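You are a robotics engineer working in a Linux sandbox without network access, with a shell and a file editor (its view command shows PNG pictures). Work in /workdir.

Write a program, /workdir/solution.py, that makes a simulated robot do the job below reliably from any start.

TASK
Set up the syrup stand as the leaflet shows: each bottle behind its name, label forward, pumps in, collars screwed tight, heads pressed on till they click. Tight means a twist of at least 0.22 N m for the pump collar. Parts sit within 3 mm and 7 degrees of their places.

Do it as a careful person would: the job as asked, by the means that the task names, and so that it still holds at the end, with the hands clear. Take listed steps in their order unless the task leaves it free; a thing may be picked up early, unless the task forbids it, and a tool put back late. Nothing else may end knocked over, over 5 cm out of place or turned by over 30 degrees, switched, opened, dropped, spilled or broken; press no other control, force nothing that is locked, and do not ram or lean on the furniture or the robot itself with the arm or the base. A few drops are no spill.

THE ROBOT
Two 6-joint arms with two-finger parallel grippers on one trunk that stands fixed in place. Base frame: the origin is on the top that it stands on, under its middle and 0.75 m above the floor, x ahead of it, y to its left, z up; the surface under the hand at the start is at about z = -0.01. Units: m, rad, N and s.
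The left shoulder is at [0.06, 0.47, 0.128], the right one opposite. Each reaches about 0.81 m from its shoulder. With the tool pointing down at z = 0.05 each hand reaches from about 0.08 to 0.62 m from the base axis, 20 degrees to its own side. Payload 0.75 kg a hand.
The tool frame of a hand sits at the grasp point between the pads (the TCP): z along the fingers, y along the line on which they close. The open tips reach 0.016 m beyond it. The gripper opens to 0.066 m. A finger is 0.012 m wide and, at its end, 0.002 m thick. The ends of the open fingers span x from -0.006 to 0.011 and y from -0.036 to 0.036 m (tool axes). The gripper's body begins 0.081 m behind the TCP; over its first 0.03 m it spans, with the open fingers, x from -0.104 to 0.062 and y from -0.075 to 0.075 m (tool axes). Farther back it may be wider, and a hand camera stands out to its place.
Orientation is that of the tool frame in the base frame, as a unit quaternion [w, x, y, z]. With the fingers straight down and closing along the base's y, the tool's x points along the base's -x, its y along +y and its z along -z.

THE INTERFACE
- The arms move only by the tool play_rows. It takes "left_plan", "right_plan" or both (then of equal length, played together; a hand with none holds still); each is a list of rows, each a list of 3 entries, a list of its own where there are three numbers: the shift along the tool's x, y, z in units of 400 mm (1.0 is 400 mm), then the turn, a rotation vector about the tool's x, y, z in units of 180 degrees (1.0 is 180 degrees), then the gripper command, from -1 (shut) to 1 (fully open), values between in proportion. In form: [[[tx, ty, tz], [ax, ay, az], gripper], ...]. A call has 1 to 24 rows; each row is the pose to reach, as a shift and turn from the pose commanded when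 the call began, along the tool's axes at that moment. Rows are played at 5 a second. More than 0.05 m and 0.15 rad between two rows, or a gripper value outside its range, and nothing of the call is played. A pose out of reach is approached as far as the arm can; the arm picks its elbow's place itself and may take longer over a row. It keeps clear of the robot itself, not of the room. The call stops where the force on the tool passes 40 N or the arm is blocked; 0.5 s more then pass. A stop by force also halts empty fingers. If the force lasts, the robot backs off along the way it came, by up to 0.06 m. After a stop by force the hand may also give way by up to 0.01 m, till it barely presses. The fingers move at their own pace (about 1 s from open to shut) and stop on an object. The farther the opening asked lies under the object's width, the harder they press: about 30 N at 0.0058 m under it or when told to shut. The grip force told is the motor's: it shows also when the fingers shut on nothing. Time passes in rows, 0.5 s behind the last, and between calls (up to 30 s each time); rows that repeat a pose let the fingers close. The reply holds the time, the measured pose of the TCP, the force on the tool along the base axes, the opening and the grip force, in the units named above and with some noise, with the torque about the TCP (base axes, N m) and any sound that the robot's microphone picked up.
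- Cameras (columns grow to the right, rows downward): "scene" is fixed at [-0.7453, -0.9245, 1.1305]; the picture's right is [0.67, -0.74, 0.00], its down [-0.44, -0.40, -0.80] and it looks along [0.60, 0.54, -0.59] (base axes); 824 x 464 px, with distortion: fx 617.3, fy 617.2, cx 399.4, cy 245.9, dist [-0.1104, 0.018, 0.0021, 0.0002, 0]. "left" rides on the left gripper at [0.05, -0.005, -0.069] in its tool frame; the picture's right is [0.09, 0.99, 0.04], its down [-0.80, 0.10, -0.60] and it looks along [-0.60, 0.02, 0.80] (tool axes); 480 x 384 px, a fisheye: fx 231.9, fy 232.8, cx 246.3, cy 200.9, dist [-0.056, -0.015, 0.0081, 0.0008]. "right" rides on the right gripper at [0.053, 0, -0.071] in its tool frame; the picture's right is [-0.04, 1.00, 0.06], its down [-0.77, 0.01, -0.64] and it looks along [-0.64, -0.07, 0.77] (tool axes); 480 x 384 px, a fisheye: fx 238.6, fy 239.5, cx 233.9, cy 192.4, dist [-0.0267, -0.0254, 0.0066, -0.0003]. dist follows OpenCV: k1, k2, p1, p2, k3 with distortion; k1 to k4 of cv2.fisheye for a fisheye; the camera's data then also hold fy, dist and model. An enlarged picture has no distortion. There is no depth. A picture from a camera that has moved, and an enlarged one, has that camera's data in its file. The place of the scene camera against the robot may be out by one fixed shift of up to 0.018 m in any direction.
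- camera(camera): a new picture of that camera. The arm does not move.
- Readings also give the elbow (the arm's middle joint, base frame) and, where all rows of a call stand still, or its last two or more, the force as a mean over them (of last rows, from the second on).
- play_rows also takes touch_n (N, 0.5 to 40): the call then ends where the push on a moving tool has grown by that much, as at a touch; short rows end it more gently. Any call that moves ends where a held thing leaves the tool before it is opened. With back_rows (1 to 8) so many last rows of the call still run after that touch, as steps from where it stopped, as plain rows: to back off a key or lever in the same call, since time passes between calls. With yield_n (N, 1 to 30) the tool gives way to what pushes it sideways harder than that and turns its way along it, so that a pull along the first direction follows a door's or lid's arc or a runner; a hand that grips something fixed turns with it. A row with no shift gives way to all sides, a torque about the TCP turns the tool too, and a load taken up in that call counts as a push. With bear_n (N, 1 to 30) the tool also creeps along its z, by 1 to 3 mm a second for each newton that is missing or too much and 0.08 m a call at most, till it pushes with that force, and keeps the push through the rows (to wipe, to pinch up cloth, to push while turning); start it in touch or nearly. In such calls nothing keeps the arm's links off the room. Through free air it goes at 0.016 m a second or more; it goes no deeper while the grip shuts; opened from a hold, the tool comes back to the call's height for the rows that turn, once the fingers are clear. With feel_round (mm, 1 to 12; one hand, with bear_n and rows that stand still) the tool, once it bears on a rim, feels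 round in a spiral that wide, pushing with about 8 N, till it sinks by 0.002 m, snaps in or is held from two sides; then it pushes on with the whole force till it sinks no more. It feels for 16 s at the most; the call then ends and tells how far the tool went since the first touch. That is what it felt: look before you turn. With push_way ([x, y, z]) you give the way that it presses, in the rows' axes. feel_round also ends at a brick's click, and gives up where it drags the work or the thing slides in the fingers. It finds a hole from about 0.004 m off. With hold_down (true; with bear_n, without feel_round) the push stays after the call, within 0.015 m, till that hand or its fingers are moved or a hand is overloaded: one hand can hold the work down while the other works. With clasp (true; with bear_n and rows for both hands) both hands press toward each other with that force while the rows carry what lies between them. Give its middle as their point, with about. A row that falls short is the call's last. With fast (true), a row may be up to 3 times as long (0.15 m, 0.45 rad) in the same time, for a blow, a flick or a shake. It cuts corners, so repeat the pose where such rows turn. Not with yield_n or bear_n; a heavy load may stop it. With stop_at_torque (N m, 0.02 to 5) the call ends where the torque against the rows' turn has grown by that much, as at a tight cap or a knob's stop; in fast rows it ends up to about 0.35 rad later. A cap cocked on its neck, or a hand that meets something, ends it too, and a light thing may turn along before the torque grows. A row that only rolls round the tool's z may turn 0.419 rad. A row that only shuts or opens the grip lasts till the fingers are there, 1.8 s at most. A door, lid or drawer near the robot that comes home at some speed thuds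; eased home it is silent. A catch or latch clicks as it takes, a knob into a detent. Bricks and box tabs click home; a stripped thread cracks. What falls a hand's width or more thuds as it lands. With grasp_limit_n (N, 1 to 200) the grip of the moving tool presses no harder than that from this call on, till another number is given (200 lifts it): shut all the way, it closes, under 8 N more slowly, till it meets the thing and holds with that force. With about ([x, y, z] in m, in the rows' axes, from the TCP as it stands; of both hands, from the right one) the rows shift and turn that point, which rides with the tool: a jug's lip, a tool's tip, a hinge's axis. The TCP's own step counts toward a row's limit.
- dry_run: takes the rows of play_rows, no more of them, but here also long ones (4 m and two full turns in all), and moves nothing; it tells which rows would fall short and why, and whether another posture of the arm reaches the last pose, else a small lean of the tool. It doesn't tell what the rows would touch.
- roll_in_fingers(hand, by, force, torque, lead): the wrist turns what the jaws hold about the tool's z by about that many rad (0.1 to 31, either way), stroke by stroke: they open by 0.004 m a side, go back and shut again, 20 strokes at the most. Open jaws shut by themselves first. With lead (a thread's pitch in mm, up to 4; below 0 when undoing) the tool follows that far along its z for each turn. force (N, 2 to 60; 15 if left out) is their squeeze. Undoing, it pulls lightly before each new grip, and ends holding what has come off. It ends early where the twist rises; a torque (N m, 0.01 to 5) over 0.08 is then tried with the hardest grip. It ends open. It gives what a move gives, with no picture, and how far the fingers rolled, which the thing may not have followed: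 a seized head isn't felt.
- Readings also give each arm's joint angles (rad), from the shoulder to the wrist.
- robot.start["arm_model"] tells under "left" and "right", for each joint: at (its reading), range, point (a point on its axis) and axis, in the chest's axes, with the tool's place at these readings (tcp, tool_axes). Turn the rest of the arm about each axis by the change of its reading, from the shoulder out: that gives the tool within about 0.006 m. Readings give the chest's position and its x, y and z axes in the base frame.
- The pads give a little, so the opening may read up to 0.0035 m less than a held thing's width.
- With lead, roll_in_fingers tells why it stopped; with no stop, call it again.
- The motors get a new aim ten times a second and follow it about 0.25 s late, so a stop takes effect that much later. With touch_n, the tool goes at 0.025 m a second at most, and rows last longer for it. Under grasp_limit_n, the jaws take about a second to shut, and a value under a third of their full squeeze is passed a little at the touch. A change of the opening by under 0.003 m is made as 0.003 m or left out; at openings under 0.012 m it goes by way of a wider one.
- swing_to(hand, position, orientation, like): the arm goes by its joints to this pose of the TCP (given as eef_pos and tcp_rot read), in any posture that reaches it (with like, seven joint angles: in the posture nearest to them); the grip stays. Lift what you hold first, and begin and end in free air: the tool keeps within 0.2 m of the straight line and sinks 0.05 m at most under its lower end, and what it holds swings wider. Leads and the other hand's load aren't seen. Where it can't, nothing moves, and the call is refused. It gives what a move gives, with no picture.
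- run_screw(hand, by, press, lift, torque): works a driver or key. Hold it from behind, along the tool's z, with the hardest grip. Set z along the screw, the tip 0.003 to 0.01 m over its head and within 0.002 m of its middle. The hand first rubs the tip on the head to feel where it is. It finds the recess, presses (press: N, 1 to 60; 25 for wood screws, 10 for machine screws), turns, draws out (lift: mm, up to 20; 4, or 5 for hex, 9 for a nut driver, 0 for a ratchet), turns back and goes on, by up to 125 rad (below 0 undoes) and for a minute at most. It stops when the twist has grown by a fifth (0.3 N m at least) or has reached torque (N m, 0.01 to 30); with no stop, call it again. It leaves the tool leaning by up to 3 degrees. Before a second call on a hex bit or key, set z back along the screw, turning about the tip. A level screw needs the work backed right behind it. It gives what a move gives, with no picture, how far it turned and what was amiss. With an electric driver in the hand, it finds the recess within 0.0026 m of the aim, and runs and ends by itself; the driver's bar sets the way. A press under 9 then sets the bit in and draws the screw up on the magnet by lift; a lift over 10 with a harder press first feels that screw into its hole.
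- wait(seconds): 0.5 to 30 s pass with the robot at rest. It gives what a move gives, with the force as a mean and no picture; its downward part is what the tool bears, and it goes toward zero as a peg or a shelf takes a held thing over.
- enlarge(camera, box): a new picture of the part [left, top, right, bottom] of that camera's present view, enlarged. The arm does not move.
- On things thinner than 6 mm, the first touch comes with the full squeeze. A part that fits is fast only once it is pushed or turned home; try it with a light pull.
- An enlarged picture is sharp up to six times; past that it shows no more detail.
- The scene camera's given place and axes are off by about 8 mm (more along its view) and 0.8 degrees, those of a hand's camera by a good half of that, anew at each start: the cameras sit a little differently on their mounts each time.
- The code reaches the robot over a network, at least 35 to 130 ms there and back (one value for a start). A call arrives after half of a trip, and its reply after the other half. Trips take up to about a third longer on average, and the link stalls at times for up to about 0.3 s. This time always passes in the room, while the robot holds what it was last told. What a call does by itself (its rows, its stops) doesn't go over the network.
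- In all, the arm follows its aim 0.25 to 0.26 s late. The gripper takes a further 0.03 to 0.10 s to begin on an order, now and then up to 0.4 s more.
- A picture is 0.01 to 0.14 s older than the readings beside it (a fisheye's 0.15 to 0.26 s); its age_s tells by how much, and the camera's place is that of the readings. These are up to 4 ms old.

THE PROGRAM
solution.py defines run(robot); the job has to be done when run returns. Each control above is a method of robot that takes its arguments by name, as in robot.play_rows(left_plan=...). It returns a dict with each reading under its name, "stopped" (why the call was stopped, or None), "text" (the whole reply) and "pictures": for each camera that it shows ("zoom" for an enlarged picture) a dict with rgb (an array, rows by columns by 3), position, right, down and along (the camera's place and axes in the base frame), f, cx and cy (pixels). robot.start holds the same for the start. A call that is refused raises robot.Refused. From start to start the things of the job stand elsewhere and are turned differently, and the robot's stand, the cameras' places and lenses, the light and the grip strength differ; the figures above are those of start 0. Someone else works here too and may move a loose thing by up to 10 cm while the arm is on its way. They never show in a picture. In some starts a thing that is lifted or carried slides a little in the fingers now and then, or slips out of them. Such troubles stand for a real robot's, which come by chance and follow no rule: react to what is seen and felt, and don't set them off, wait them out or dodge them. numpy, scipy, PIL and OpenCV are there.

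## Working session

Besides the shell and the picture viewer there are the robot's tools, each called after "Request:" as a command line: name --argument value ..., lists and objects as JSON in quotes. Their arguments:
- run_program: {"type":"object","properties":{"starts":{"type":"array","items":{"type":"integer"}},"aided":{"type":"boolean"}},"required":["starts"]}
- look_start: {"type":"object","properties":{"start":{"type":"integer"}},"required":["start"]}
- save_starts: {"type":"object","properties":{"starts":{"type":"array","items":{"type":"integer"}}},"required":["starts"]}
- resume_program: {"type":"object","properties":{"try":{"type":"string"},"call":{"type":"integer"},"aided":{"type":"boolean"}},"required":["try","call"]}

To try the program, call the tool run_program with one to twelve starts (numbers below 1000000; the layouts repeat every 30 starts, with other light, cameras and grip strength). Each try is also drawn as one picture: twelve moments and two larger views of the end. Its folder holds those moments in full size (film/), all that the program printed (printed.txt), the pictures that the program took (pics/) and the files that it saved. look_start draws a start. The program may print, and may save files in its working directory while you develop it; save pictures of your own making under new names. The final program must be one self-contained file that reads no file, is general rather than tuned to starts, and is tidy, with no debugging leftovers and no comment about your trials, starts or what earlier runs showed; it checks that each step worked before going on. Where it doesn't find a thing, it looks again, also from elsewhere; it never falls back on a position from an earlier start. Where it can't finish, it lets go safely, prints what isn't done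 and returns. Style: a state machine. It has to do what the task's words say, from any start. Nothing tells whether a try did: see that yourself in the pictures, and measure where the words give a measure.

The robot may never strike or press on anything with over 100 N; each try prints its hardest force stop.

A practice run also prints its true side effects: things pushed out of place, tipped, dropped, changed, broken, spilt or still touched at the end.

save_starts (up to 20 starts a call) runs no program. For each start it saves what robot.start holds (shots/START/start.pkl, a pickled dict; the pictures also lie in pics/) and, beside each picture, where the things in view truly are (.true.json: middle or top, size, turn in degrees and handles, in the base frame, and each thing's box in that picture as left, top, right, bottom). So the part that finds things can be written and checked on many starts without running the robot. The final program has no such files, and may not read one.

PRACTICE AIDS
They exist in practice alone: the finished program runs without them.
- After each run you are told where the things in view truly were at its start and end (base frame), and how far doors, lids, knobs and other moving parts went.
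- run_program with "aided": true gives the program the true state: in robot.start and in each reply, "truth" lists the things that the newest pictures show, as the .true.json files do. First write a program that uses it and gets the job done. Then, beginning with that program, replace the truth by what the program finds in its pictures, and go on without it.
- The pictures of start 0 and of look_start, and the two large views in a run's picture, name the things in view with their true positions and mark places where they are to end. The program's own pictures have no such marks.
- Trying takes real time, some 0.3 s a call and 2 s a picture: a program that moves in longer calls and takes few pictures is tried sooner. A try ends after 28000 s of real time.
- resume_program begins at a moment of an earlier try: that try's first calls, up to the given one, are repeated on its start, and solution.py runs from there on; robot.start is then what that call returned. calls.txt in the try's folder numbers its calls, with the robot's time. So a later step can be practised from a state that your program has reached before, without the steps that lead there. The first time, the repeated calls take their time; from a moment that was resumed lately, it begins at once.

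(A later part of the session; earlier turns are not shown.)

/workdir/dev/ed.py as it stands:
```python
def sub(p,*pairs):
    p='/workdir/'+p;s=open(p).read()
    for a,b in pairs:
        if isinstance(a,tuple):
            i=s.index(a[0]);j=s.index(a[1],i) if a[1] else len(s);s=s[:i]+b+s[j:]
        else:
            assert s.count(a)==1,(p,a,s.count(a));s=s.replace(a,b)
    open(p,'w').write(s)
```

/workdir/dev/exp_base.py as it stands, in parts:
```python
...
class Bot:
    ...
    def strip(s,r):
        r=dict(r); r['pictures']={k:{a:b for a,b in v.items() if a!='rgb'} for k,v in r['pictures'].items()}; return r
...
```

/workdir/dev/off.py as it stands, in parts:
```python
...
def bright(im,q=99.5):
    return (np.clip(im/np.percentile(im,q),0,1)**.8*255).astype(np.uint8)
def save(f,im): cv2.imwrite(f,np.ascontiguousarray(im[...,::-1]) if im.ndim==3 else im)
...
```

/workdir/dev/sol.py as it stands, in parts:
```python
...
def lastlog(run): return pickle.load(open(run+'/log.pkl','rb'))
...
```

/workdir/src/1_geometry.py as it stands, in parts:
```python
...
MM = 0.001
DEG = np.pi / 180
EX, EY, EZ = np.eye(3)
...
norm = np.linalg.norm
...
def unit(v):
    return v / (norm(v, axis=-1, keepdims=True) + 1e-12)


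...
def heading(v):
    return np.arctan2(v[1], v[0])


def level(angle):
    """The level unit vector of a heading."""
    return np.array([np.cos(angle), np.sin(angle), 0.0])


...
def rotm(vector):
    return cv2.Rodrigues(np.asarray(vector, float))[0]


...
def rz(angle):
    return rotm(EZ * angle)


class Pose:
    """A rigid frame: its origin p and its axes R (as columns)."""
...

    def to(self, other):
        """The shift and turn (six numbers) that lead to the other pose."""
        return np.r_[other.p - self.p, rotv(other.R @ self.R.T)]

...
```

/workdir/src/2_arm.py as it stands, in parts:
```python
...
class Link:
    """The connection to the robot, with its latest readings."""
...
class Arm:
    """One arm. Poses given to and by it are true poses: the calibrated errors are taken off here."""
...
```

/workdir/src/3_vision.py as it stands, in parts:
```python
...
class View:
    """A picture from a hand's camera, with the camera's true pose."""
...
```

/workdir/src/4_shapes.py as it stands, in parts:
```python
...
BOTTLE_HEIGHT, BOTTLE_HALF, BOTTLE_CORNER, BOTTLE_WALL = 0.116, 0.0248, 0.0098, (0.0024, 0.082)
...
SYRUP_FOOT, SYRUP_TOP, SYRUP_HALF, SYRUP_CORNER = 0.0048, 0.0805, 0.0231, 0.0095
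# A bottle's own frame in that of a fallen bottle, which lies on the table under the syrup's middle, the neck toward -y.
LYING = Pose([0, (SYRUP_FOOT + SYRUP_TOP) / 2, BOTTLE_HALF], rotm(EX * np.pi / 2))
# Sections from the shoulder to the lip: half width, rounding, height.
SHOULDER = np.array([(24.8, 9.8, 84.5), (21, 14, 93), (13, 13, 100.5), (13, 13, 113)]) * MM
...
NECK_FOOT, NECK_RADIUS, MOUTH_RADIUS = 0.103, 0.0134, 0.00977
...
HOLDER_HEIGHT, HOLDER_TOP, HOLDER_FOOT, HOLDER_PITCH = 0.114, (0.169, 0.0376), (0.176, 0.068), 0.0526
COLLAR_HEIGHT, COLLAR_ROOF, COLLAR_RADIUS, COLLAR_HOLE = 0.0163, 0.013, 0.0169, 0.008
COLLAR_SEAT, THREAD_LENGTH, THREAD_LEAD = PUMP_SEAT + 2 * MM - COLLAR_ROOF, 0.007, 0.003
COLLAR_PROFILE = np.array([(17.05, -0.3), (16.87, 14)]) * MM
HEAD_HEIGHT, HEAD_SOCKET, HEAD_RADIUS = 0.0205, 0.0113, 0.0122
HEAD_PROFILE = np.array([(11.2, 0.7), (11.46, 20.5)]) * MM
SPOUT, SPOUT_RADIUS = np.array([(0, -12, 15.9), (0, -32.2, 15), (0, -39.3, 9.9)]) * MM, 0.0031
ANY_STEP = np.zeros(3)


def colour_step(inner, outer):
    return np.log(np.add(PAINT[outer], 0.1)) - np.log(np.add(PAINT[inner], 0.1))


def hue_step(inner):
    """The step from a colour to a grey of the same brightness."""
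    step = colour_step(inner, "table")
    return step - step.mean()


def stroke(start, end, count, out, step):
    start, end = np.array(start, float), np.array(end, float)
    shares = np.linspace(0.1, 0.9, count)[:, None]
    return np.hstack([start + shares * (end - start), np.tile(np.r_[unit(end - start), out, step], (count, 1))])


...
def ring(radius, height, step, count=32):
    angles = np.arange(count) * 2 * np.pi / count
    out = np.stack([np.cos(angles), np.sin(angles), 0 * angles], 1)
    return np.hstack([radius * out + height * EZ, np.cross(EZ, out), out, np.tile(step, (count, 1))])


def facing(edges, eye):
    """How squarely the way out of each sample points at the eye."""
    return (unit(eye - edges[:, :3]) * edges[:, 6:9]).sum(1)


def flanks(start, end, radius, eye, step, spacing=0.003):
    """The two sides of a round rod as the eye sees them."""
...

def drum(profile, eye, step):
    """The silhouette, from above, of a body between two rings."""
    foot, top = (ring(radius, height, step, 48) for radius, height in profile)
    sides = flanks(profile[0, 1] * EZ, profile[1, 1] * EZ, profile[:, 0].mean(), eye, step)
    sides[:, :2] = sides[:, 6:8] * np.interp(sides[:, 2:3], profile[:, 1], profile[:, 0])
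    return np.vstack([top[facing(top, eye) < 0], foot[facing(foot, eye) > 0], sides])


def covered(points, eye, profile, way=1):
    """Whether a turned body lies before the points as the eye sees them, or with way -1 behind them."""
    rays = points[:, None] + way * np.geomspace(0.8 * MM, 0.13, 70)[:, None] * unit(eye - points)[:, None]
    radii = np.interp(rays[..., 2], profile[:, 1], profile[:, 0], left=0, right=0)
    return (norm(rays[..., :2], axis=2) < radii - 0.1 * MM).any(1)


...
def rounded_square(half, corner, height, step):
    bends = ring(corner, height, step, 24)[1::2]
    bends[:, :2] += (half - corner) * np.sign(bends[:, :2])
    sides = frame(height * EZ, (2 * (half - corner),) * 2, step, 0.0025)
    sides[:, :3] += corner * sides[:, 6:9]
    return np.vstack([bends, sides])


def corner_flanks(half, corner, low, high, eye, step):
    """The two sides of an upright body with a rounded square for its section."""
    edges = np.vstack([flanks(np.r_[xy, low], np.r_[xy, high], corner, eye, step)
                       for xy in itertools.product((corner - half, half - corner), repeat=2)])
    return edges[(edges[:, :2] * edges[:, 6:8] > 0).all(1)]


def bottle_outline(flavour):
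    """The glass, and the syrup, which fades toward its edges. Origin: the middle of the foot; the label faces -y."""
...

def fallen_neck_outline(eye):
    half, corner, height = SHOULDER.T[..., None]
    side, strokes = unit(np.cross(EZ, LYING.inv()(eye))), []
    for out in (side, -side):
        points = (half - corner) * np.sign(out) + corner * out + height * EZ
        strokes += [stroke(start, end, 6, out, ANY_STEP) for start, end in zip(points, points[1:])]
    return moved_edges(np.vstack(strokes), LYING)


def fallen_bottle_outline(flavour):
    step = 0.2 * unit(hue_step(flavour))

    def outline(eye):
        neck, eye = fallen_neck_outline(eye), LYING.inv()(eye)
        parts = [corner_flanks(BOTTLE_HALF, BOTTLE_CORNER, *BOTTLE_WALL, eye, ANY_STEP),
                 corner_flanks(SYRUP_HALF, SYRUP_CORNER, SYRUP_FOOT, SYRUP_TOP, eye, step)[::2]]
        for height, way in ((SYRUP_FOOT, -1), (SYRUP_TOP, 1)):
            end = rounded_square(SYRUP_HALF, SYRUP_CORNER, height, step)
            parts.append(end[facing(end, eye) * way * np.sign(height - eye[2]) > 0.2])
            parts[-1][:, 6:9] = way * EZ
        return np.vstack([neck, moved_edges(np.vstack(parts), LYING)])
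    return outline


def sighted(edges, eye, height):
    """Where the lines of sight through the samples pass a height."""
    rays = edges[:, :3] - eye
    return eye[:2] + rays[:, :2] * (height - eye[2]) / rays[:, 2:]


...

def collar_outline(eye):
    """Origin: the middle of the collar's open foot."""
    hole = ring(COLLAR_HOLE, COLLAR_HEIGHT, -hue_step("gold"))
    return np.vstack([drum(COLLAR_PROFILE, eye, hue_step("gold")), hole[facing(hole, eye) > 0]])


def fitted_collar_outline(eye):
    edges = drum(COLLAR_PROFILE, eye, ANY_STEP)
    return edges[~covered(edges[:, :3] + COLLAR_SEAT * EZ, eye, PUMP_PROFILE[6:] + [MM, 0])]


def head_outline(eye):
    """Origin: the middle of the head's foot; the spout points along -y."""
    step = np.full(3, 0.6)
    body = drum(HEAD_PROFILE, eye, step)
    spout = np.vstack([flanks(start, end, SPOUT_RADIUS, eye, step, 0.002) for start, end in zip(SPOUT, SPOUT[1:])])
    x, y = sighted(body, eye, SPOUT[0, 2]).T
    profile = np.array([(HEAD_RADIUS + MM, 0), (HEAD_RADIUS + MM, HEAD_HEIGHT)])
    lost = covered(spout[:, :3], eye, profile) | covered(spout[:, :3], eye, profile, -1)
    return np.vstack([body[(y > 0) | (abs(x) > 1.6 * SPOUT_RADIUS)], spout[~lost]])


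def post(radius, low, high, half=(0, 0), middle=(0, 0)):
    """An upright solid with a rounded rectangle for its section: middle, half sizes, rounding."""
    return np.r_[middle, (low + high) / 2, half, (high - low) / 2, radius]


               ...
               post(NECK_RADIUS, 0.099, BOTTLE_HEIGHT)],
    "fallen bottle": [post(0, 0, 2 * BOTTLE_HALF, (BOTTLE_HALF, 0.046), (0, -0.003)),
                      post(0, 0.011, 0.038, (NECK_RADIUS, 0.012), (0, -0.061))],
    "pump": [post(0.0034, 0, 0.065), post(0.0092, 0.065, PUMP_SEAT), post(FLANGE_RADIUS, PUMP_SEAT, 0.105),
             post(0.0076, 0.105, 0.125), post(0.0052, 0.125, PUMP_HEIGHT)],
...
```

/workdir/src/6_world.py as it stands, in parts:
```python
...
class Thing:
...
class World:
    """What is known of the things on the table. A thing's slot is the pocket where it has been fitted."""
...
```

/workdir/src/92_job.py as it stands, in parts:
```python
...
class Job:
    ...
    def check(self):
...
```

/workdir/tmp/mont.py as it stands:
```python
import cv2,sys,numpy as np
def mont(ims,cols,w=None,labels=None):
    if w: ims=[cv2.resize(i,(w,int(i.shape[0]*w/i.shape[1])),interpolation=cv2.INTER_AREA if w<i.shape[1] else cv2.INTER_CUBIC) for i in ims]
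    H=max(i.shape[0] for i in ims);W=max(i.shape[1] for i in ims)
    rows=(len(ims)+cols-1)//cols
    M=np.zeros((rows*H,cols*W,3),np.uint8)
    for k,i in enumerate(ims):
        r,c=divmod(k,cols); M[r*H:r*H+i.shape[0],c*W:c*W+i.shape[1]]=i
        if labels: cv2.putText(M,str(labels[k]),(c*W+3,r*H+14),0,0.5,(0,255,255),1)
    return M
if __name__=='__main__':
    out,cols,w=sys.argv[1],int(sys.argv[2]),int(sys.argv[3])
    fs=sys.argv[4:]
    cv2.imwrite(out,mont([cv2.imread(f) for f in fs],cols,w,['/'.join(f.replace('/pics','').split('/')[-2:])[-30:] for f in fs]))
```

Request:
run_program --starts '[30,33,34,35,44,46,52,53,61]' --aided true

```text
start 30: the program ran to its end; ended at 637 s after 327 calls; force stops 0; side effects: none; picture: runs/044_start30/film.png
truly, at the start (base frame, m): vanilla syrup bottle middle [0.169, 0.133, 0.046], turned -138.0 degrees; syrup pump middle [0.334, -0.319, 0.071], turned -47.0 degrees; cherry syrup bottle middle [0.423, 0.297, 0.046], turned 12.0 degrees; syrup pump middle [0.376, -0.348, 0.071], turned 18.0 degrees; mint syrup bottle middle [0.455, 0.148, 0.046], turned -90.0 degrees; syrup pump middle [0.417, -0.377, 0.071], turned -29.0 degrees; pump collar middle [0.313, 0.175, -0.002], turned -119.0 degrees; pump head middle [0.271, -0.2, 0.0], turned 152.0 degrees; pump collar middle [0.248, 0.109, -0.002], turned -18.0 degrees; pump head middle [0.188, -0.111, 0.0], turned -100.0 degrees; pump collar middle [0.236, 0.015, -0.002], turned -126.0 degrees; pump head middle [0.152, -0.163, 0.0], turned -98.0 degrees; syrup stand middle [0.357, -0.042, 0.005], turned -102.0 degrees; syrup stand leaflet middle [0.562, -0.066, 0.123], turned -100.0 degrees; pump holder middle [0.376, -0.348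, 0.046], turned -35.0 degrees; wooden hopper lid middle [0.377, 0.405, 0.0], turned -111.0 degrees
truly, at the end (base frame, m): vanilla syrup bottle middle [0.169, 0.133, 0.046], turned -138.0 degrees; syrup pump middle [0.134, -0.077, 0.005], turned -47.0 degrees; cherry syrup bottle middle [0.423, 0.297, 0.046], turned 12.0 degrees; syrup pump middle [0.166, -0.161, 0.0], turned 119.0 degrees; mint syrup bottle middle [0.455, 0.148, 0.046], turned -90.0 degrees; syrup pump middle [0.417, -0.377, 0.071], turned -29.0 degrees; pump collar middle [0.09, 0.075, -0.002], turned 79.0 degrees; pump head middle [-0.015, -0.087, 0.0], turned -44.0 degrees; pump collar middle [0.283, -0.003, -0.002], turned 128.0 degrees; pump head middle [-0.068, -0.085, -0.001], turned 103.0 degrees; pump collar middle [0.181, -0.041, -0.002], turned -14.0 degrees; pump head middle [0.103, 0.19, -0.001], turned -89.0 degrees; copper grounds spout middle [0.296, 0.534, 0.009], turned -136.0 degrees; timer knob middle [0.34, 0.481, -0.001], turned -116.0 degrees; wooden hopper lid middle [0.377, 0.405, 0.0], turned -111.0 degrees; rubber bellows middle [0.427, 0.486, 0.008], turned -136.0 degrees

start 33: the program ran to its end; ended at 626 s after 331 calls; force stops 0; side effects: none; picture: runs/044_start33/film.png
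truly, at the start (base frame, m): vanilla syrup bottle middle [0.29, 0.27, 0.053], turned -102.0 degrees; syrup pump middle [0.278, -0.299, 0.079], turned -62.0 degrees; cherry syrup bottle middle [0.173, 0.076, 0.053], turned -65.0 degrees; syrup pump middle [0.33, -0.314, 0.079], turned 72.0 degrees; mint syrup bottle middle [0.435, 0.22, 0.053], turned 38.0 degrees; syrup pump middle [0.382, -0.329, 0.079], turned -140.0 degrees; pump collar middle [0.278, 0.193, 0.001], turned -98.0 degrees; pump head middle [0.215, -0.071, 0.003], turned -138.0 degrees; pump collar middle [0.279, 0.103, 0.001], turned -103.0 degrees; pump head middle [0.325, -0.194, 0.003], turned -54.0 degrees; pump collar middle [0.271, 0.035, 0.001], turned -91.0 degrees; pump head middle [0.186, -0.19, 0.003], turned -119.0 degrees; syrup stand middle [0.392, -0.023, 0.009], turned -98.0 degrees; pump holder middle [0.33, -0.314, 0.052], turned -16.0 degrees; wooden hopper lid middle [0.332, 0.394, 0.003], turned -43.0 degrees; syrup stand leaflet middle [0.566, -0.135, 0.125], turned -96.0 degrees
truly, at the end (base frame, m): vanilla syrup bottle middle [0.29, 0.27, 0.053], turned -102.0 degrees; syrup pump middle [0.308, 0.177, 0.003], turned 87.0 degrees; cherry syrup bottle middle [0.173, 0.076, 0.053], turned -65.0 degrees; syrup pump middle [0.224, 0.044, 0.003], turned 111.0 degrees; mint syrup bottle middle [0.435, 0.22, 0.053], turned 38.0 degrees; syrup pump middle [0.382, -0.329, 0.079], turned -140.0 degrees; pump collar middle [0.139, 0.147, 0.001], turned -92.0 degrees; pump head middle [0.257, -0.051, 0.002], turned 20.0 degrees; pump collar middle [0.296, 0.085, 0.001], turned 83.0 degrees; pump head middle [0.115, -0.168, 0.002], turned -104.0 degrees; pump collar middle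 [0.185, -0.137, 0.011], turned -20.0 degrees; pump head middle [0.14, -0.044, 0.002], turned -22.0 degrees; pump holder middle [0.33, -0.314, 0.052], turned -16.0 degrees; syrup stand middle [0.392, -0.023, 0.009], turned -98.0 degrees; red tin middle [0.164, -0.642, 0.009], turned -61.0 degrees; blue tin middle [0.313, -0.706, 0.009], turned -90.0 degrees

start 34: the program ran to its end; ended at 686 s after 328 calls; force stops 0; side effects: sy head1 on the floor; picture: runs/044_start34/film.png
truly, at the start (base frame, m): vanilla syrup bottle middle [0.313, 0.184, 0.053], turned -32.0 degrees; syrup pump middle [0.358, -0.399, 0.079], turned -163.0 degrees; cherry syrup bottle middle [0.486, 0.155, 0.053], turned -105.0 degrees; syrup pump middle [0.411, -0.395, 0.079], turned -2.0 degrees; mint syrup bottle middle [0.35, 0.305, 0.053], turned -113.0 degrees; syrup pump middle [0.464, -0.391, 0.079], turned -35.0 degrees; pump collar middle [0.205, 0.023, 0.002], turned -88.0 degrees; pump head middle [0.291, -0.12, 0.005], turned -85.0 degrees; pump collar middle [0.298, 0.024, 0.002], turned -122.0 degrees; pump head middle [0.244, -0.195, 0.005], turned -64.0 degrees; pump collar middle [0.247, -0.074, 0.002], turned -110.0 degrees; pump head middle [0.148, -0.089, 0.005], turned -128.0 degrees; syrup stand middle [0.399, -0.071, 0.01], turned -92.0 degrees; pump holder middle [0.411, -0.395, 0.052], turned 4.0 degrees; syrup stand leaflet middle [0.614, -0.077, 0.127], turned -93.0 degrees; finger guard middle [0.423, 0.374, 0.008], turned -133.0 degrees
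truly, at the end (base frame, m): vanilla syrup bottle middle [0.313, 0.184, 0.053], turned -32.0 degrees; syrup pump middle [0.065, -0.061, 0.004], turned -88.0 degrees; cherry syrup bottle middle [0.486, 0.155, 0.053], turned -105.0 degrees; syrup pump middle [0.206, -0.162, 0.004], turned -121.0 degrees; mint syrup bottle middle [0.35, 0.305, 0.053], turned -113.0 degrees; syrup pump middle [0.464, -0.391, 0.079], turned -35.0 degrees; pump collar middle [0.201, -0.009, 0.002], turned 25.0 degrees; pump head middle [0.373, -0.108, 0.035], turned -129.0 degrees; pump collar middle [0.003, -0.092, 0.011], turned -66.0 degrees; pump collar middle [0.19, 0.031, 0.011], turned 101.0 degrees; pump head middle [0.174, 0.04, 0.005], turned -39.0 degrees; copper grounds spout middle [0.285, 0.455, 0.013], turned -37.0 degrees; timer knob middle [0.234, 0.406, 0.003], turned -109.0 degrees; wooden hopper lid middle [0.33, 0.394, 0.004], turned -87.0 degrees; rubber bellows middle [0.346, 0.486, 0.011], turned -93.0 degrees; finger guard middle [0.423, 0.374, 0.008], turned -133.0 degrees

start 35: the program ran to its end; ended at 696 s after 339 calls; force stops 0; side effects: none; picture: runs/044_start35/film.png
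truly, at the start (base frame, m): vanilla syrup bottle middle [0.39, 0.275, 0.054], turned 166.0 degrees; syrup pump middle [0.027, -0.296, 0.079], turned 148.0 degrees; cherry syrup bottle middle [0.327, 0.156, 0.054], turned -106.0 degrees; syrup pump middle [0.076, -0.312, 0.079], turned -92.0 degrees; mint syrup bottle middle [0.188, 0.146, 0.054], turned -119.0 degrees; syrup pump middle [0.124, -0.329, 0.079], turned -15.0 degrees; pump collar middle [0.242, 0.064, 0.005], turned -107.0 degrees; pump head middle [0.132, -0.072, 0.007], turned -98.0 degrees; pump collar middle [0.194, 0.012, 0.005], turned -115.0 degrees; pump head middle [0.168, -0.13, 0.007], turned -121.0 degrees; pump collar middle [0.156, -0.021, 0.005], turned -118.0 degrees; pump head middle [0.103, -0.104, 0.007], turned -137.0 degrees; syrup stand leaflet middle [0.48, -0.101, 0.129], turned -112.0 degrees; syrup stand middle [0.295, -0.065, 0.012], turned -105.0 degrees; pump holder middle [0.076, -0.312, 0.053], turned -18.0 degrees; finger guard middle [0.457, 0.345, 0.01], turned -154.0 degrees
truly, at the end (base frame, m): vanilla syrup bottle middle [0.39, 0.275, 0.054], turned 166.0 degrees; syrup pump middle [0.184, -0.058, 0.015], turned 54.0 degrees; cherry syrup bottle middle [0.327, 0.156, 0.054], turned -106.0 degrees; syrup pump middle [0.116, -0.015, 0.007], turned 0.0 degrees; mint syrup bottle middle [0.188, 0.146, 0.054], turned -119.0 degrees; syrup pump middle [0.124, -0.328, 0.079], turned -16.0 degrees; pump collar middle [-0.036, -0.151, 0.005], turned -108.0 degrees; pump head middle [-0.007, -0.15, 0.005], turned 76.0 degrees; pump collar middle [0.09, -0.081, 0.005], turned -121.0 degrees; pump head middle [-0.088, 0.068, 0.005], turned 79.0 degrees; pump collar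 middle [0.027, -0.131, 0.005], turned -34.0 degrees; pump head middle [0.089, 0.29, 0.005], turned -131.0 degrees; wooden hopper lid middle [0.307, 0.414, 0.007], turned -128.0 degrees; timer knob middle [0.231, 0.419, 0.005], turned -137.0 degrees; copper grounds spout middle [0.233, 0.533, 0.015], turned -54.0 degrees; rubber bellows middle [0.365, 0.485, 0.014], turned -105.0 degrees

start 44: the program ran to its end; ended at 610 s after 311 calls; force stops 0; side effects: none; picture: runs/044_start44/film.png
truly, at the start (base frame, m): vanilla syrup bottle middle [0.279, 0.323, 0.051], turned -82.0 degrees; syrup pump middle [0.292, -0.367, 0.077], turned 6.0 degrees; cherry syrup bottle middle [0.413, 0.114, 0.051], turned -105.0 degrees; syrup pump middle [0.343, -0.35, 0.077], turned -60.0 degrees; mint syrup bottle middle [0.222, 0.125, 0.051], turned -81.0 degrees; syrup pump middle [0.395, -0.334, 0.077], turned -30.0 degrees; pump collar middle [0.208, 0.034, -0.001], turned -95.0 degrees; pump head middle [0.274, -0.004, 0.001], turned 17.0 degrees; pump collar middle [0.195, -0.217, -0.001], turned 103.0 degrees; pump head middle [0.23, -0.149, 0.001], turned -91.0 degrees; pump collar middle [0.284, -0.064, -0.001], turned -109.0 degrees; pump head middle [0.309, -0.256, 0.001], turned -175.0 degrees; pump holder middle [0.343, -0.35, 0.05], turned 18.0 degrees; syrup stand middle [0.393, -0.078, 0.007], turned -98.0 degrees; syrup stand leaflet middle [0.581, -0.067, 0.123], turned -99.0 degrees; wooden hopper lid middle [0.376, 0.355, 0.001], turned -65.0 degrees
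truly, at the end (base frame, m):

start 46: the program ran to its end; ended at 602 s after 317 calls; force stops 0; side effects: none; picture: runs/044_start46/film.png
truly, at the start (base frame, m): vanilla syrup bottle middle [0.303, 0.315, 0.058], turned 87.0 degrees; syrup pump middle [0.343, -0.26, 0.084], turned -66.0 degrees; cherry syrup bottle middle [0.385, 0.211, 0.058], turned -93.0 degrees; syrup pump middle [0.394, -0.275, 0.084], turned 157.0 degrees; mint syrup bottle middle [0.199, 0.146, 0.058], turned -70.0 degrees; syrup pump middle [0.445, -0.291, 0.084], turned 65.0 degrees; pump collar middle [0.187, -0.148, 0.007], turned 57.0 degrees; pump head middle [0.317, -0.042, 0.01], turned 89.0 degrees; pump collar middle [0.282, 0.077, 0.007], turned -80.0 degrees; pump head middle [0.243, -0.058, 0.01], turned -65.0 degrees; pump collar middle [0.282, 0.003, 0.007], turned -102.0 degrees; pump head middle [0.29, 0.149, 0.01], turned -28.0 degrees; syrup stand middle [0.417, 0.025, 0.015], turned -91.0 degrees; pump holder middle [0.394, -0.275, 0.057], turned -17.0 degrees; syrup stand leaflet middle [0.607, 0.166, 0.132], turned -89.0 degrees; wooden hopper lid middle [0.318, 0.423, 0.009], turned -54.0 degrees
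truly, at the end (base frame, m): vanilla syrup bottle middle [0.303, 0.315, 0.058], turned 87.0 degrees; syrup pump middle [0.244, -0.004, 0.009], turned -179.0 degrees; cherry syrup bottle middle [0.385, 0.211, 0.058], turned -93.0 degrees; syrup pump middle [0.181, -0.03, 0.009], turned -45.0 degrees; mint syrup bottle middle [0.199, 0.146, 0.058], turned -70.0 degrees; syrup pump middle [0.445, -0.291, 0.084], turned 65.0 degrees; pump collar middle [0.305, 0.103, 0.007], turned -117.0 degrees; pump head middle [0.056, -0.011, 0.008], turned 62.0 degrees; pump collar middle [0.231, 0.048, 0.007], turned -56.0 degrees; pump head middle [0.009, 0.055, 0.008], turned -156.0 degrees; pump collar middle [0.165, 0.042, 0.007], turned 103.0 degrees; pump head middle [0.023, -0.066, 0.01], turned 49.0 degrees; timer knob middle [0.259, 0.47, 0.008], turned -79.0 degrees; wooden hopper lid middle [0.318, 0.423, 0.009], turned -54.0 degrees; rubber bellows middle [0.316, 0.54, 0.017], turned -60.0 degrees; copper grounds spout middle [0.224, 0.57, 0.018], turned -123.0 degrees

start 52: the program ran to its end; ended at 577 s after 317 calls; force stops 0; side effects: none; picture: runs/044_start52/film.png
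truly, at the start (base frame, m): vanilla syrup bottle middle [0.294, 0.2, 0.048], turned -102.0 degrees; syrup pump middle [0.247, -0.352, 0.073], turned 54.0 degrees; cherry syrup bottle middle [0.428, 0.138, 0.048], turned -134.0 degrees; syrup pump middle [0.293, -0.373, 0.073], turned -114.0 degrees; mint syrup bottle middle [0.122, 0.039, 0.048], turned -115.0 degrees; syrup pump middle [0.34, -0.394, 0.073], turned -179.0 degrees; pump collar middle [0.357, 0.073, 0.0], turned -98.0 degrees; pump head middle [0.28, -0.084, 0.002], turned 34.0 degrees; pump collar middle [0.268, -0.011, 0.0], turned -99.0 degrees; pump head middle [0.26, -0.151, 0.002], turned -63.0 degrees; pump collar middle [0.218, -0.086, 0.0], turned -54.0 degrees; pump head middle [0.143, -0.237, 0.002], turned -116.0 degrees; syrup stand middle [0.373, -0.092, 0.006], turned -94.0 degrees; syrup stand leaflet middle [0.591, -0.085, 0.124], turned -93.0 degrees; pump holder middle [0.293, -0.373, 0.047], turned -24.0 degrees; wooden hopper lid middle [0.341, 0.328, 0.002], turned -54.0 degrees
truly, at the end (base frame, m): vanilla syrup bottle middle [0.294, 0.2, 0.048], turned -102.0 degrees; syrup pump middle [0.181, -0.156, 0.001], turned 101.0 degrees; cherry syrup bottle middle [0.428, 0.138, 0.048], turned -134.0 degrees; syrup pump middle [0.244, 0.107, 0.001], turned -9.0 degrees; mint syrup bottle middle [0.122, 0.039, 0.048], turned -115.0 degrees; syrup pump middle [0.34, -0.393, 0.073], turned -179.0 degrees; pump collar middle [-0.002, -0.146, 0.0], turned 166.0 degrees; pump head middle [0.235, -0.235, 0.002], turned 178.0 degrees; pump collar middle [0.032, -0.067, 0.008], turned -88.0 degrees; pump head middle [0.098, -0.06, 0.002], turned -150.0 degrees; pump collar middle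 [0.181, -0.069, 0.0], turned -39.0 degrees; pump head middle [0.227, -0.034, 0.0], turned 44.0 degrees; pump holder middle [0.293, -0.372, 0.047], turned -25.0 degrees; syrup stand middle [0.373, -0.092, 0.006], turned -94.0 degrees; wooden hopper lid middle [0.341, 0.328, 0.002], turned -54.0 degrees; timer knob middle [0.194, 0.386, 0.0], turned -40.0 degrees

start 53: the program ran to its end; ended at 576 s after 309 calls; force stops 0; side effects: none; picture: runs/044_start53/film.png
truly, at the start (base frame, m): vanilla syrup bottle middle [0.245, 0.226, 0.047], turned 35.0 degrees; syrup pump middle [0.253, -0.377, 0.073], turned -38.0 degrees; cherry syrup bottle middle [0.292, 0.133, 0.047], turned -96.0 degrees; syrup pump middle [0.303, -0.39, 0.073], turned 75.0 degrees; mint syrup bottle middle [0.401, 0.157, 0.047], turned -113.0 degrees; syrup pump middle [0.353, -0.403, 0.073], turned -69.0 degrees; pump collar middle [0.276, 0.043, -0.002], turned -106.0 degrees; pump head middle [0.173, -0.013, 0.0], turned -27.0 degrees; pump collar middle [0.249, 0.003, -0.002], turned -101.0 degrees; pump head middle [0.261, -0.14, 0.0], turned -101.0 degrees; pump collar middle [0.236, -0.068, -0.002], turned -28.0 degrees; pump head middle [0.289, -0.303, 0.0], turned -76.0 degrees; syrup stand leaflet middle [0.531, -0.137, 0.123], turned -99.0 degrees; pump holder middle [0.303, -0.39, 0.046], turned -15.0 degrees; syrup stand middle [0.366, -0.087, 0.005], turned -97.0 degrees; wooden hopper lid middle [0.376, 0.333, 0.0], turned -62.0 degrees
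truly, at the end (base frame, m):

start 61: the program ran to its end; ended at 639 s after 329 calls; force stops 0; side effects: none; picture: runs/044_start61/film.png
truly, at the start (base frame, m): vanilla syrup bottle middle [0.311, 0.113, 0.054], turned -125.0 degrees; syrup pump middle [0.183, -0.366, 0.08], turned 107.0 degrees; cherry syrup bottle middle [0.107, 0.127, 0.054], turned 119.0 degrees; syrup pump middle [0.235, -0.358, 0.08], turned 149.0 degrees; mint syrup bottle middle [0.389, 0.192, 0.054], turned -117.0 degrees; syrup pump middle [0.288, -0.35, 0.08], turned 98.0 degrees; pump collar middle [0.224, 0.085, 0.003], turned -89.0 degrees; pump head middle [0.175, -0.166, 0.005], turned -80.0 degrees; pump collar middle [0.15, -0.015, 0.003], turned 95.0 degrees; pump head middle [0.274, -0.252, 0.005], turned -96.0 degrees; pump collar middle [0.215, -0.107, 0.003], turned 165.0 degrees; pump head middle [0.093, -0.098, 0.005], turned -66.0 degrees; syrup stand middle [0.325, -0.084, 0.011], turned -96.0 degrees; pump holder middle [0.235, -0.358, 0.053], turned 8.0 degrees; syrup stand leaflet middle [0.527, -0.099, 0.128], turned -95.0 degrees; finger guard middle [0.418, 0.331, 0.009], turned -72.0 degrees
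truly, at the end (base frame, m): vanilla syrup bottle middle [0.311, 0.113, 0.054], turned -125.0 degrees; syrup pump middle [0.197, -0.209, 0.005], turned 42.0 degrees; cherry syrup bottle middle [0.107, 0.127, 0.054], turned 119.0 degrees; syrup pump middle [0.107, -0.25, 0.005], turned -177.0 degrees; mint syrup bottle middle [0.389, 0.192, 0.054], turned -117.0 degrees; syrup pump middle [0.288, -0.35, 0.08], turned 98.0 degrees; pump collar middle [0.189, 0.019, 0.003], turned -91.0 degrees; pump head middle [0.117, -0.018, 0.005], turned 135.0 degrees; pump collar middle [0.14, 0.093, 0.012], turned 133.0 degrees; pump head middle [0.22, -0.072, 0.004], turned -156.0 degrees; pump collar middle [0.13, -0.101, 0.003], turned -74.0 degrees; pump head middle [0.012, -0.076, 0.004], turned -41.0 degrees; copper grounds spout middle [0.255, 0.511, 0.016], turned -106.0 degrees; timer knob middle [0.25, 0.439, 0.005], turned -72.0 degrees; rubber bellows middle [0.329, 0.486, 0.012], turned -89.0 degrees; wooden hopper lid middle [0.305, 0.35, 0.005], turned -91.0 degrees
```

```bash
cd /workdir; ./mk; for r in runs/044_*; do echo $r; grep -h "FELL\|trouble\|no move" $r/out.txt | sed 's/^\[[0-9]*\] //' ; done | python3 -c "
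import sys,re,ast,numpy as np,collections
C=collections.defaultdict(list)
for l in sys.stdin:
    m=re.match(r'FELL (\w+) \[(.*?)\] (\d+) (.*)',l)
    if not m:
        if not l.startswith('runs'): print(l.strip())
        continue
    p=np.array(m[2].split(),float);t=ast.literal_eval(m[4])
    C[m[1]].append('%d/%s->%s'%(p[2],m[3],'?' if not t else '%s@%d'%(t[2],np.hypot(*(np.array(t[0][:2])*1e3-p[:2])))))
for k in C: print(k,*C[k])
"
```

```text
2252 solution.py
trouble the right arm finds no clear way
trouble the left arm was stopped: out of reach
trouble the collar has slid in the fingers
head 140/31->87@225 140/21->87@217 106/48->0@154 99/17->87@33 121/11->87@16 126/16->87@32 79/13->87@65 162/43->0@401 145/16->87@206 141/48->87@171 91/35->87@110 154/43->180@126 106/20->87@84 125/26->87@71 106/48->87@120 103/25->180@105 154/18->87@89 106/13->87@127 108/34->180@10 88/20->180@149 151/18->87@145 95/51->87@56 122/21->180@64 150/54->87@85 133/33->0@92 101/25->87@131
collar 143/35->0@48 145/32->180@37 101/21->180@54 113/49->90@26 128/21->0@34 135/27->? 146/13->0@124 113/47->90@157 107/22->90@69 152/53->180@129 130/24->180@21 122/47->180@160 87/29->15@108 128/48->180@54 159/31->? 135/35->? 111/30->0@85 111/36->180@72 156/51->0@95 80/42->0@84 134/29->90@214 76/45->180@24 71/11->? 93/52->90@203 102/38->0@46 148/44->180@2
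pump 68/15->80@70 119/16->85@72 87/10->85@96 97/12->85@86 56/3->85@72 109/11->85@99 68/11->77@65 132/16->85@69 131/7->? 70/14->? 101/7->85@54 105/5->85@98 114/16->85@94 59/10->85@68 98/13->? 78/13->? 140/14->85@65 138/8->85@67
```

```bash
cd /workdir && cat dev/off.py | head -50; cat > dev/falls.py <<'E'
from sol import *
from PIL import Image
def falls(pref='044'):
    out=[]
    for run in sorted(glob.glob(f'/workdir/runs/{pref}_*')):
        L=lastlog(run);C=pickle.load(open(run+'/check.pkl','rb'));c=C[max(C)]
        link=Link(types.SimpleNamespace(start=c['start'],Refused=Exception));A={h:Arm(link,h) for h in('left','right')}
        for a,d in zip(A.values(),c['arms']): a.errors=d['errors']
        w=World();w.scale,w.order=c['scale'],c['order'];w.stand=Thing('stand',Pose(*c['things'][0][1]));w.things=[w.stand]
        N=[n for n,l in enumerate(L) if l[0] in('enlarge','camera')];F=sorted(glob.glob(run+'/pics/*.png'),key=lambda f:int(f.split('/')[-1].split('_')[0]))[-len(N):];F=dict(zip(N,F))
        def view(n,L=L,link=link,A=A,F=F):
            link.readings=next(l[2] for l in L[n::-1] if 'time_s' in l[2]);cam=L[n][1]['camera']
            return View(A[cam],dict(L[n][2]['pictures']['zoom' if L[n][0]=='enlarge' else cam],rgb=np.array(Image.open(F[n]).convert('RGB'))))
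        for kind,t,M in pickle.load(open(run+'/falls.pkl','rb')): out.append(types.SimpleNamespace(run=run[-2:],kind=kind,t=t,N=M,view=view,w=w,L=L))
    return out
E
cat > tmp/f1.py <<'E'
import sys; sys.path.insert(0,'dev')
from falls import *
F=falls();ims=[]
for kind,tilts,k in (('head',(87,),6),('head',(180,),3),('collar',(180,),3),('collar',(90,),3),('pump',(85,),9)):
    for i,f in enumerate([f for f in F if f.kind==kind and f.t['tilt'] in tilts and len(f.N)>2][::1 if k<6 or kind=='pump' else 2][:k]):
        ims.append(cv2.resize(bright(f.view(f.N[1+i%2]).rgb),(260,260),interpolation=cv2.INTER_AREA))
ims+=[ims[0]*0]*(-len(ims)%6)
Image.fromarray(np.vstack([np.hstack(ims[i:i+6]) for i in range(0,len(ims),6)])).save('tmp/a.png')
E
python3 tmp/f1.py
```

```text
import sys,json,pickle,glob,cv2,numpy as np,re
sys.path[:0]=['/workdir/dev','/workdir/tmp']
from kin import *
from mont import mont
np.set_printoptions(suppress=True,linewidth=220,precision=3)
def loadpic(f):
    p=json.load(open(f[:-4]+'.json'))
    for k in ('position','right','down','along','dist'):
        if k in p: p[k]=np.array(p[k],float)
    p['rgb']=cv2.imread(f)[:,:,::-1].copy(); p['file']=f
    return p
def loadrun(d):
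    L=pickle.load(open(glob.glob(d+'/**/log.pkl',recursive=True)[0],'rb'))
    fs=sorted([f for f in glob.glob(d+'/pics/*.png') if not f.split('/')[-1].startswith('000')],key=lambda f:int(f.split('/')[-1].split('_')[0]))
    out=[];last=L[0][2];i=0
    for n,(name,kw,r) in enumerate(L):
        if 'time_s' in r: last=r
        if name in('camera','enlarge'):
            p=loadpic(fs[i]);i+=1; p['cam']=kw['camera'];p['read']=last;p['n']=n;p['truth']=r.get('truth');p['zoom']=name=='enlarge';out.append(p)
    return L,out
def camR(p):
    u,_,vt=np.linalg.svd(np.array([p['right'],p['down'],p['along']]).T);return u@vt
def proj(p,X,C=None,R=None):
    C=p['position'] if C is None else C; R=camR(p) if R is None else R
    d=(np.asarray(X,float)-C)@R
    x,y,z=d[...,0],d[...,1],d[...,2]
    m=p.get('model')
    if m=='fisheye':
        r=np.hypot(x,y)+1e-12;t=np.arctan2(r,z);k=p['dist'];t2=t*t
        s=t*(1+t2*(k[0]+t2*(k[1]+t2*(k[2]+t2*k[3]))))/r;x,y=x*s,y*s
    else:
        x,y=x/z,y/z
        if m=='radial':
            k=p['dist'];r=x*x+y*y;s=1+r*(k[0]+r*(k[1]+r*k[4]))
            x,y=x*s+2*k[2]*x*y+k[3]*(r+2*x*x),y*s+k[2]*(r+2*y*y)+2*k[3]*x*y
    return np.stack([p['cx']+p['f']*x,p['cy']+p.get('fy',p['f'])*y],-1)
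def rect(p,O,ex,ey,w,h,res,C=None,R=None):
    a=np.arange(-w/2,w/2+1e-9,res);b=np.arange(h/2,-h/2-1e-9,-res)
    X=np.array(O)+a[None,:,None]*ex+b[:,None,None]*ey
    uv=proj(p,X,C,R).astype(np.float32)
    return cv2.remap(p['rgb'],uv[...,0],uv[...,1],cv2.INTER_CUBIC)
def bright(im,q=99.5):
    return (np.clip(im/np.percentile(im,q),0,1)**.8*255).astype(np.uint8)
def save(f,im): cv2.imwrite(f,np.ascontiguousarray(im[...,::-1]) if im.ndim==3 else im)
def grid(im,w,h,res,step=.01):
    im=im.copy()
    for k in range(-int(w/2/step),int(w/2/step)+1):
        x=int(round((k*step+w/2)/res)); im[::4,min(x,im.shape[1]-1)]=(0,255,255); cv2.putText(im,str(int(round(k*step*1000))),(x+1,10),0,.35,(255,255,0))
    for k in range(-int(h/2/step),int(h/2/step)+1):
        y=int(round((h/2-k*step)/res)); im[min(y,im.shape[0]-1),::4]=(0,255,255); cv2.putText(im,str(int(round(k*step*1000))),(0,y-1),0,.35,(255,255,0))
```

View /workdir/tmp/a.png

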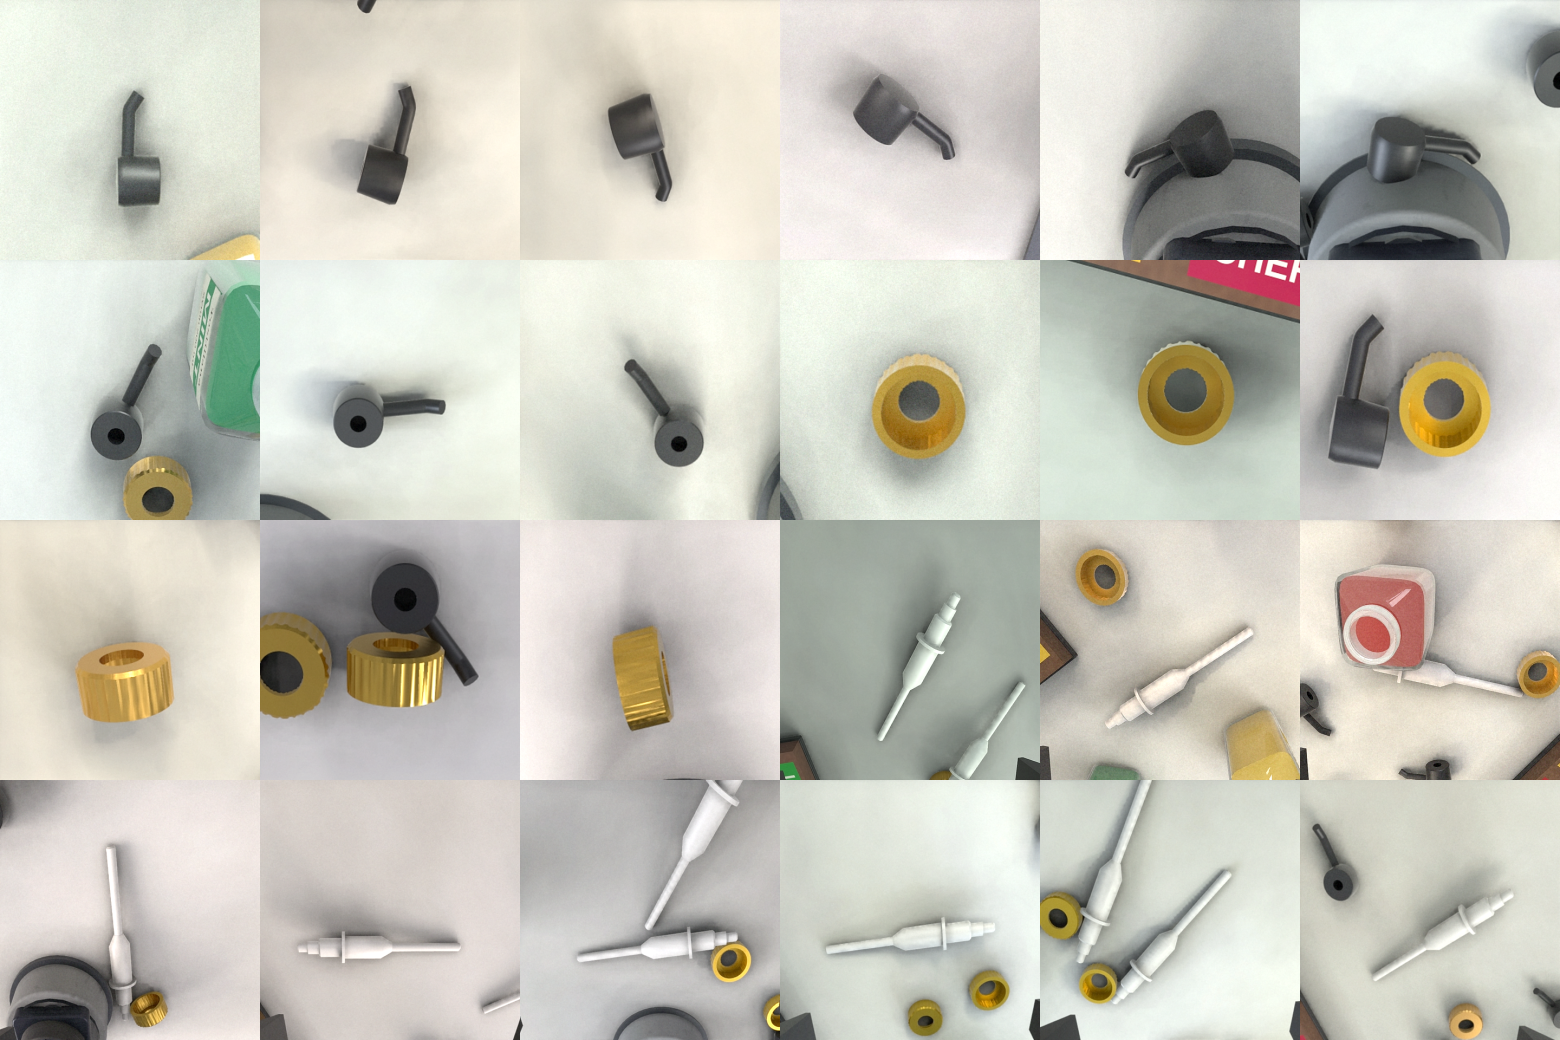

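```bash
cd /workdir && mkdir -p tmp/src043 && cp src/*.py tmp/src043/ && python3 - <<'E'
import sys; sys.path.insert(0,'dev')
from ed import sub
sub('src/1_geometry.py',
('''    def to(self, other):''','''    def swivelled(self, angles, point):
        """A list of this pose, turned about the upright through a point of its own by each of the angles."""
        return [Pose(self(point), rz(angle) @ self.R) @ Pose(-point) for angle in angles]

    def to(self, other):'''))
sub('src/4_shapes.py',
('''# A bottle's own frame in that of a fallen bottle, which lies on the table under the syrup's middle, the neck toward -y.
LYING = Pose([0, (SYRUP_FOOT + SYRUP_TOP) / 2, BOTTLE_HALF], rotm(EX * np.pi / 2))
''',''),
('COLLAR_HEIGHT, COLLAR_ROOF, COLLAR_RADIUS, COLLAR_HOLE = 0.0163, 0.013, 0.0169, 0.008','COLLAR_HEIGHT, COLLAR_ROOF, COLLAR_RADIUS, COLLAR_HOLE, COLLAR_MOUTH = 0.0163, 0.013, 0.0169, 0.008, 0.0132'),
('''ANY_STEP = np.zeros(3)
''','''ANY_STEP = np.zeros(3)
# The height of a part's middle on its axis, and the ways in which it may lie on the table once it has fallen:
# how far it is tipped and spun about its axis (degrees), and how high its middle then is.
MIDDLE = {"bottle": 0.0427, "pump": 0.072, "collar": 0.008, "head": 0.01}
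LIES = {"bottle": [(90, 0, BOTTLE_HALF)], "pump": [(85, 0, 0.0099)],
        "collar": [(0, 0, 0.008), (90, 0, COLLAR_RADIUS), (180, 0, 0.008)],
        "head": [(0, 0, 0.01), (87, 77, 0.012), (87, -77, 0.012), (180, 180, 0.0105)]}
'''),
(('def drum(','def covered('),'''def drum(profile, eye, step):
    """The silhouette of a body between two rings."""
    sides = flanks(profile[0, 1] * EZ, profile[1, 1] * EZ, profile[:, 0].mean(), eye, step)
    sides[:, :2] = sides[:, 6:8] * np.interp(sides[:, 2:3], profile[:, 1], profile[:, 0])
    rims = []
    for (radius, height), way in zip(profile, (-1, 1)):
        rim = ring(radius, height, step, 48)
        rims.append(rim[(facing(rim, eye) < 0) == (way * (eye[2] - height) > 0)])
        rims[-1][:, 8] = way
    return np.vstack(rims + [sides])


'''),
(('def fallen_neck_outline','def sighted('),'''def fallen_bottle_outline(flavour):
    step = 0.2 * unit(hue_step(flavour))
    half, corner, heights = SHOULDER.T[..., None]

    def outline(eye):
        parts = [corner_flanks(BOTTLE_HALF, BOTTLE_CORNER, *BOTTLE_WALL, eye, ANY_STEP),
                 corner_flanks(SYRUP_HALF, SYRUP_CORNER, SYRUP_FOOT, SYRUP_TOP, eye, step)[::2]]
        for height, way in ((SYRUP_FOOT, -1), (SYRUP_TOP, 1)):
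            end = rounded_square(SYRUP_HALF, SYRUP_CORNER, height, step)
            parts.append(end[facing(end, eye) * way * np.sign(height - eye[2]) > 0.2])
            parts[-1][:, 6:9] = way * EZ
        for out in np.outer((-1, 1), unit(np.cross(EZ, eye))):
            neck = (half - corner) * np.sign(out) + corner * out + heights * EZ
            parts += [stroke(start, end, 6, out, ANY_STEP) for start, end in zip(neck, neck[1:])]
        return np.vstack(parts)
    return outline


'''),
(('def collar_outline','def fitted_collar_outline'),'''def collar_outline(eye):
    """Origin: the middle of the collar's open foot."""
    hole = ring(COLLAR_HOLE, COLLAR_HEIGHT, -hue_step("gold"))
    return np.vstack([drum(COLLAR_PROFILE, eye, hue_step("gold")), hole[facing(hole, eye) > 0]])


def fallen_collar_outline(eye):
    opening = ring(COLLAR_HOLE, COLLAR_HEIGHT, ANY_STEP) if eye[2] > 0 else ring(COLLAR_MOUTH, 0, ANY_STEP)
    return np.vstack([drum(COLLAR_PROFILE, eye, hue_step("gold")), opening[abs(unit(eye - opening[:, :3])[:, 2]) > 0.15]])


'''),
(('def head_outline','def post('),'''def head_outline(eye):
    """Origin: the middle of the head's foot; the spout points along -y."""
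    step = np.full(3, 0.6)
    body = drum(HEAD_PROFILE, eye, step)
    spout = np.vstack([flanks(start, end, SPOUT_RADIUS, eye, step, 0.002) for start, end in zip(SPOUT, SPOUT[1:])])
    from_spout = norm(np.cross(unit(body[:, None, :3] - eye), np.linspace(*SPOUT[:2], 12) - eye), axis=2).min(1)
    profile = np.array([(HEAD_RADIUS + MM, 0), (HEAD_RADIUS + MM, HEAD_HEIGHT)])
    lost = covered(spout[:, :3], eye, profile) | covered(spout[:, :3], eye, profile, -1)
    return np.vstack([body[from_spout > 1.6 * SPOUT_RADIUS], spout[~lost]])


'''),
('''    "fallen bottle": [post(0, 0, 2 * BOTTLE_HALF, (BOTTLE_HALF, 0.046), (0, -0.003)),
                      post(0, 0.011, 0.038, (NECK_RADIUS, 0.012), (0, -0.061))],
''',''))
E
python3 - <<'E'
import sys; sys.path.insert(0,'/workdir/dev')
from sol import *
old={};[exec(open(f).read(),old) for f in sorted(glob.glob('/workdir/tmp/src043/[1-4]*.py'))]
rng=np.random.default_rng(0)
for k in range(14):
    e=(rng.uniform(.08,.3))*(level(rng.uniform(0,6.28))*np.sin(s:=rng.uniform(0,1.1))+EZ*np.cos(s))
    print(round(s/DEG),round(heading(e)/DEG),[(len(f(e)),len(old[f.__name__](e))) for f in (head_outline,collar_outline,fitted_collar_outline)],len(bottle_outline('mint')(e+.1*EZ)),len(old['bottle_outline']('mint')(e+.1*EZ)))
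E
```

```text
3 97 [(71, 71), (54, 54), (48, 48)] 132 132
58 -67 [(72, 74), (75, 75), (60, 60)] 123 123
34 -98 [(72, 72), (71, 71), (47, 47)] 137 137
0 -66 [(75, 75), (48, 48), (48, 48)] 132 132
46 12 [(85, 88), (73, 73), (50, 50)] 146 146
34 -49 [(81, 81), (70, 70), (49, 49)] 95 95
2 152 [(71, 71), (48, 48), (23, 23)] 132 132
41 -119 [(77, 78), (72, 72), (58, 58)] 123 123
63 138 [(74, 79), (76, 76), (52, 52)] 171 171
41 -113 [(71, 72), (73, 73), (49, 49)] 146 146
9 140 [(76, 76), (66, 66), (46, 46)] 140 140
20 -171 [(84, 84), (69, 69), (44, 44)] 151 151
59 -40 [(86, 88), (76, 76), (51, 51)] 165 165
20 -154 [(83, 84), (68, 68), (44, 44)] 107 107
```

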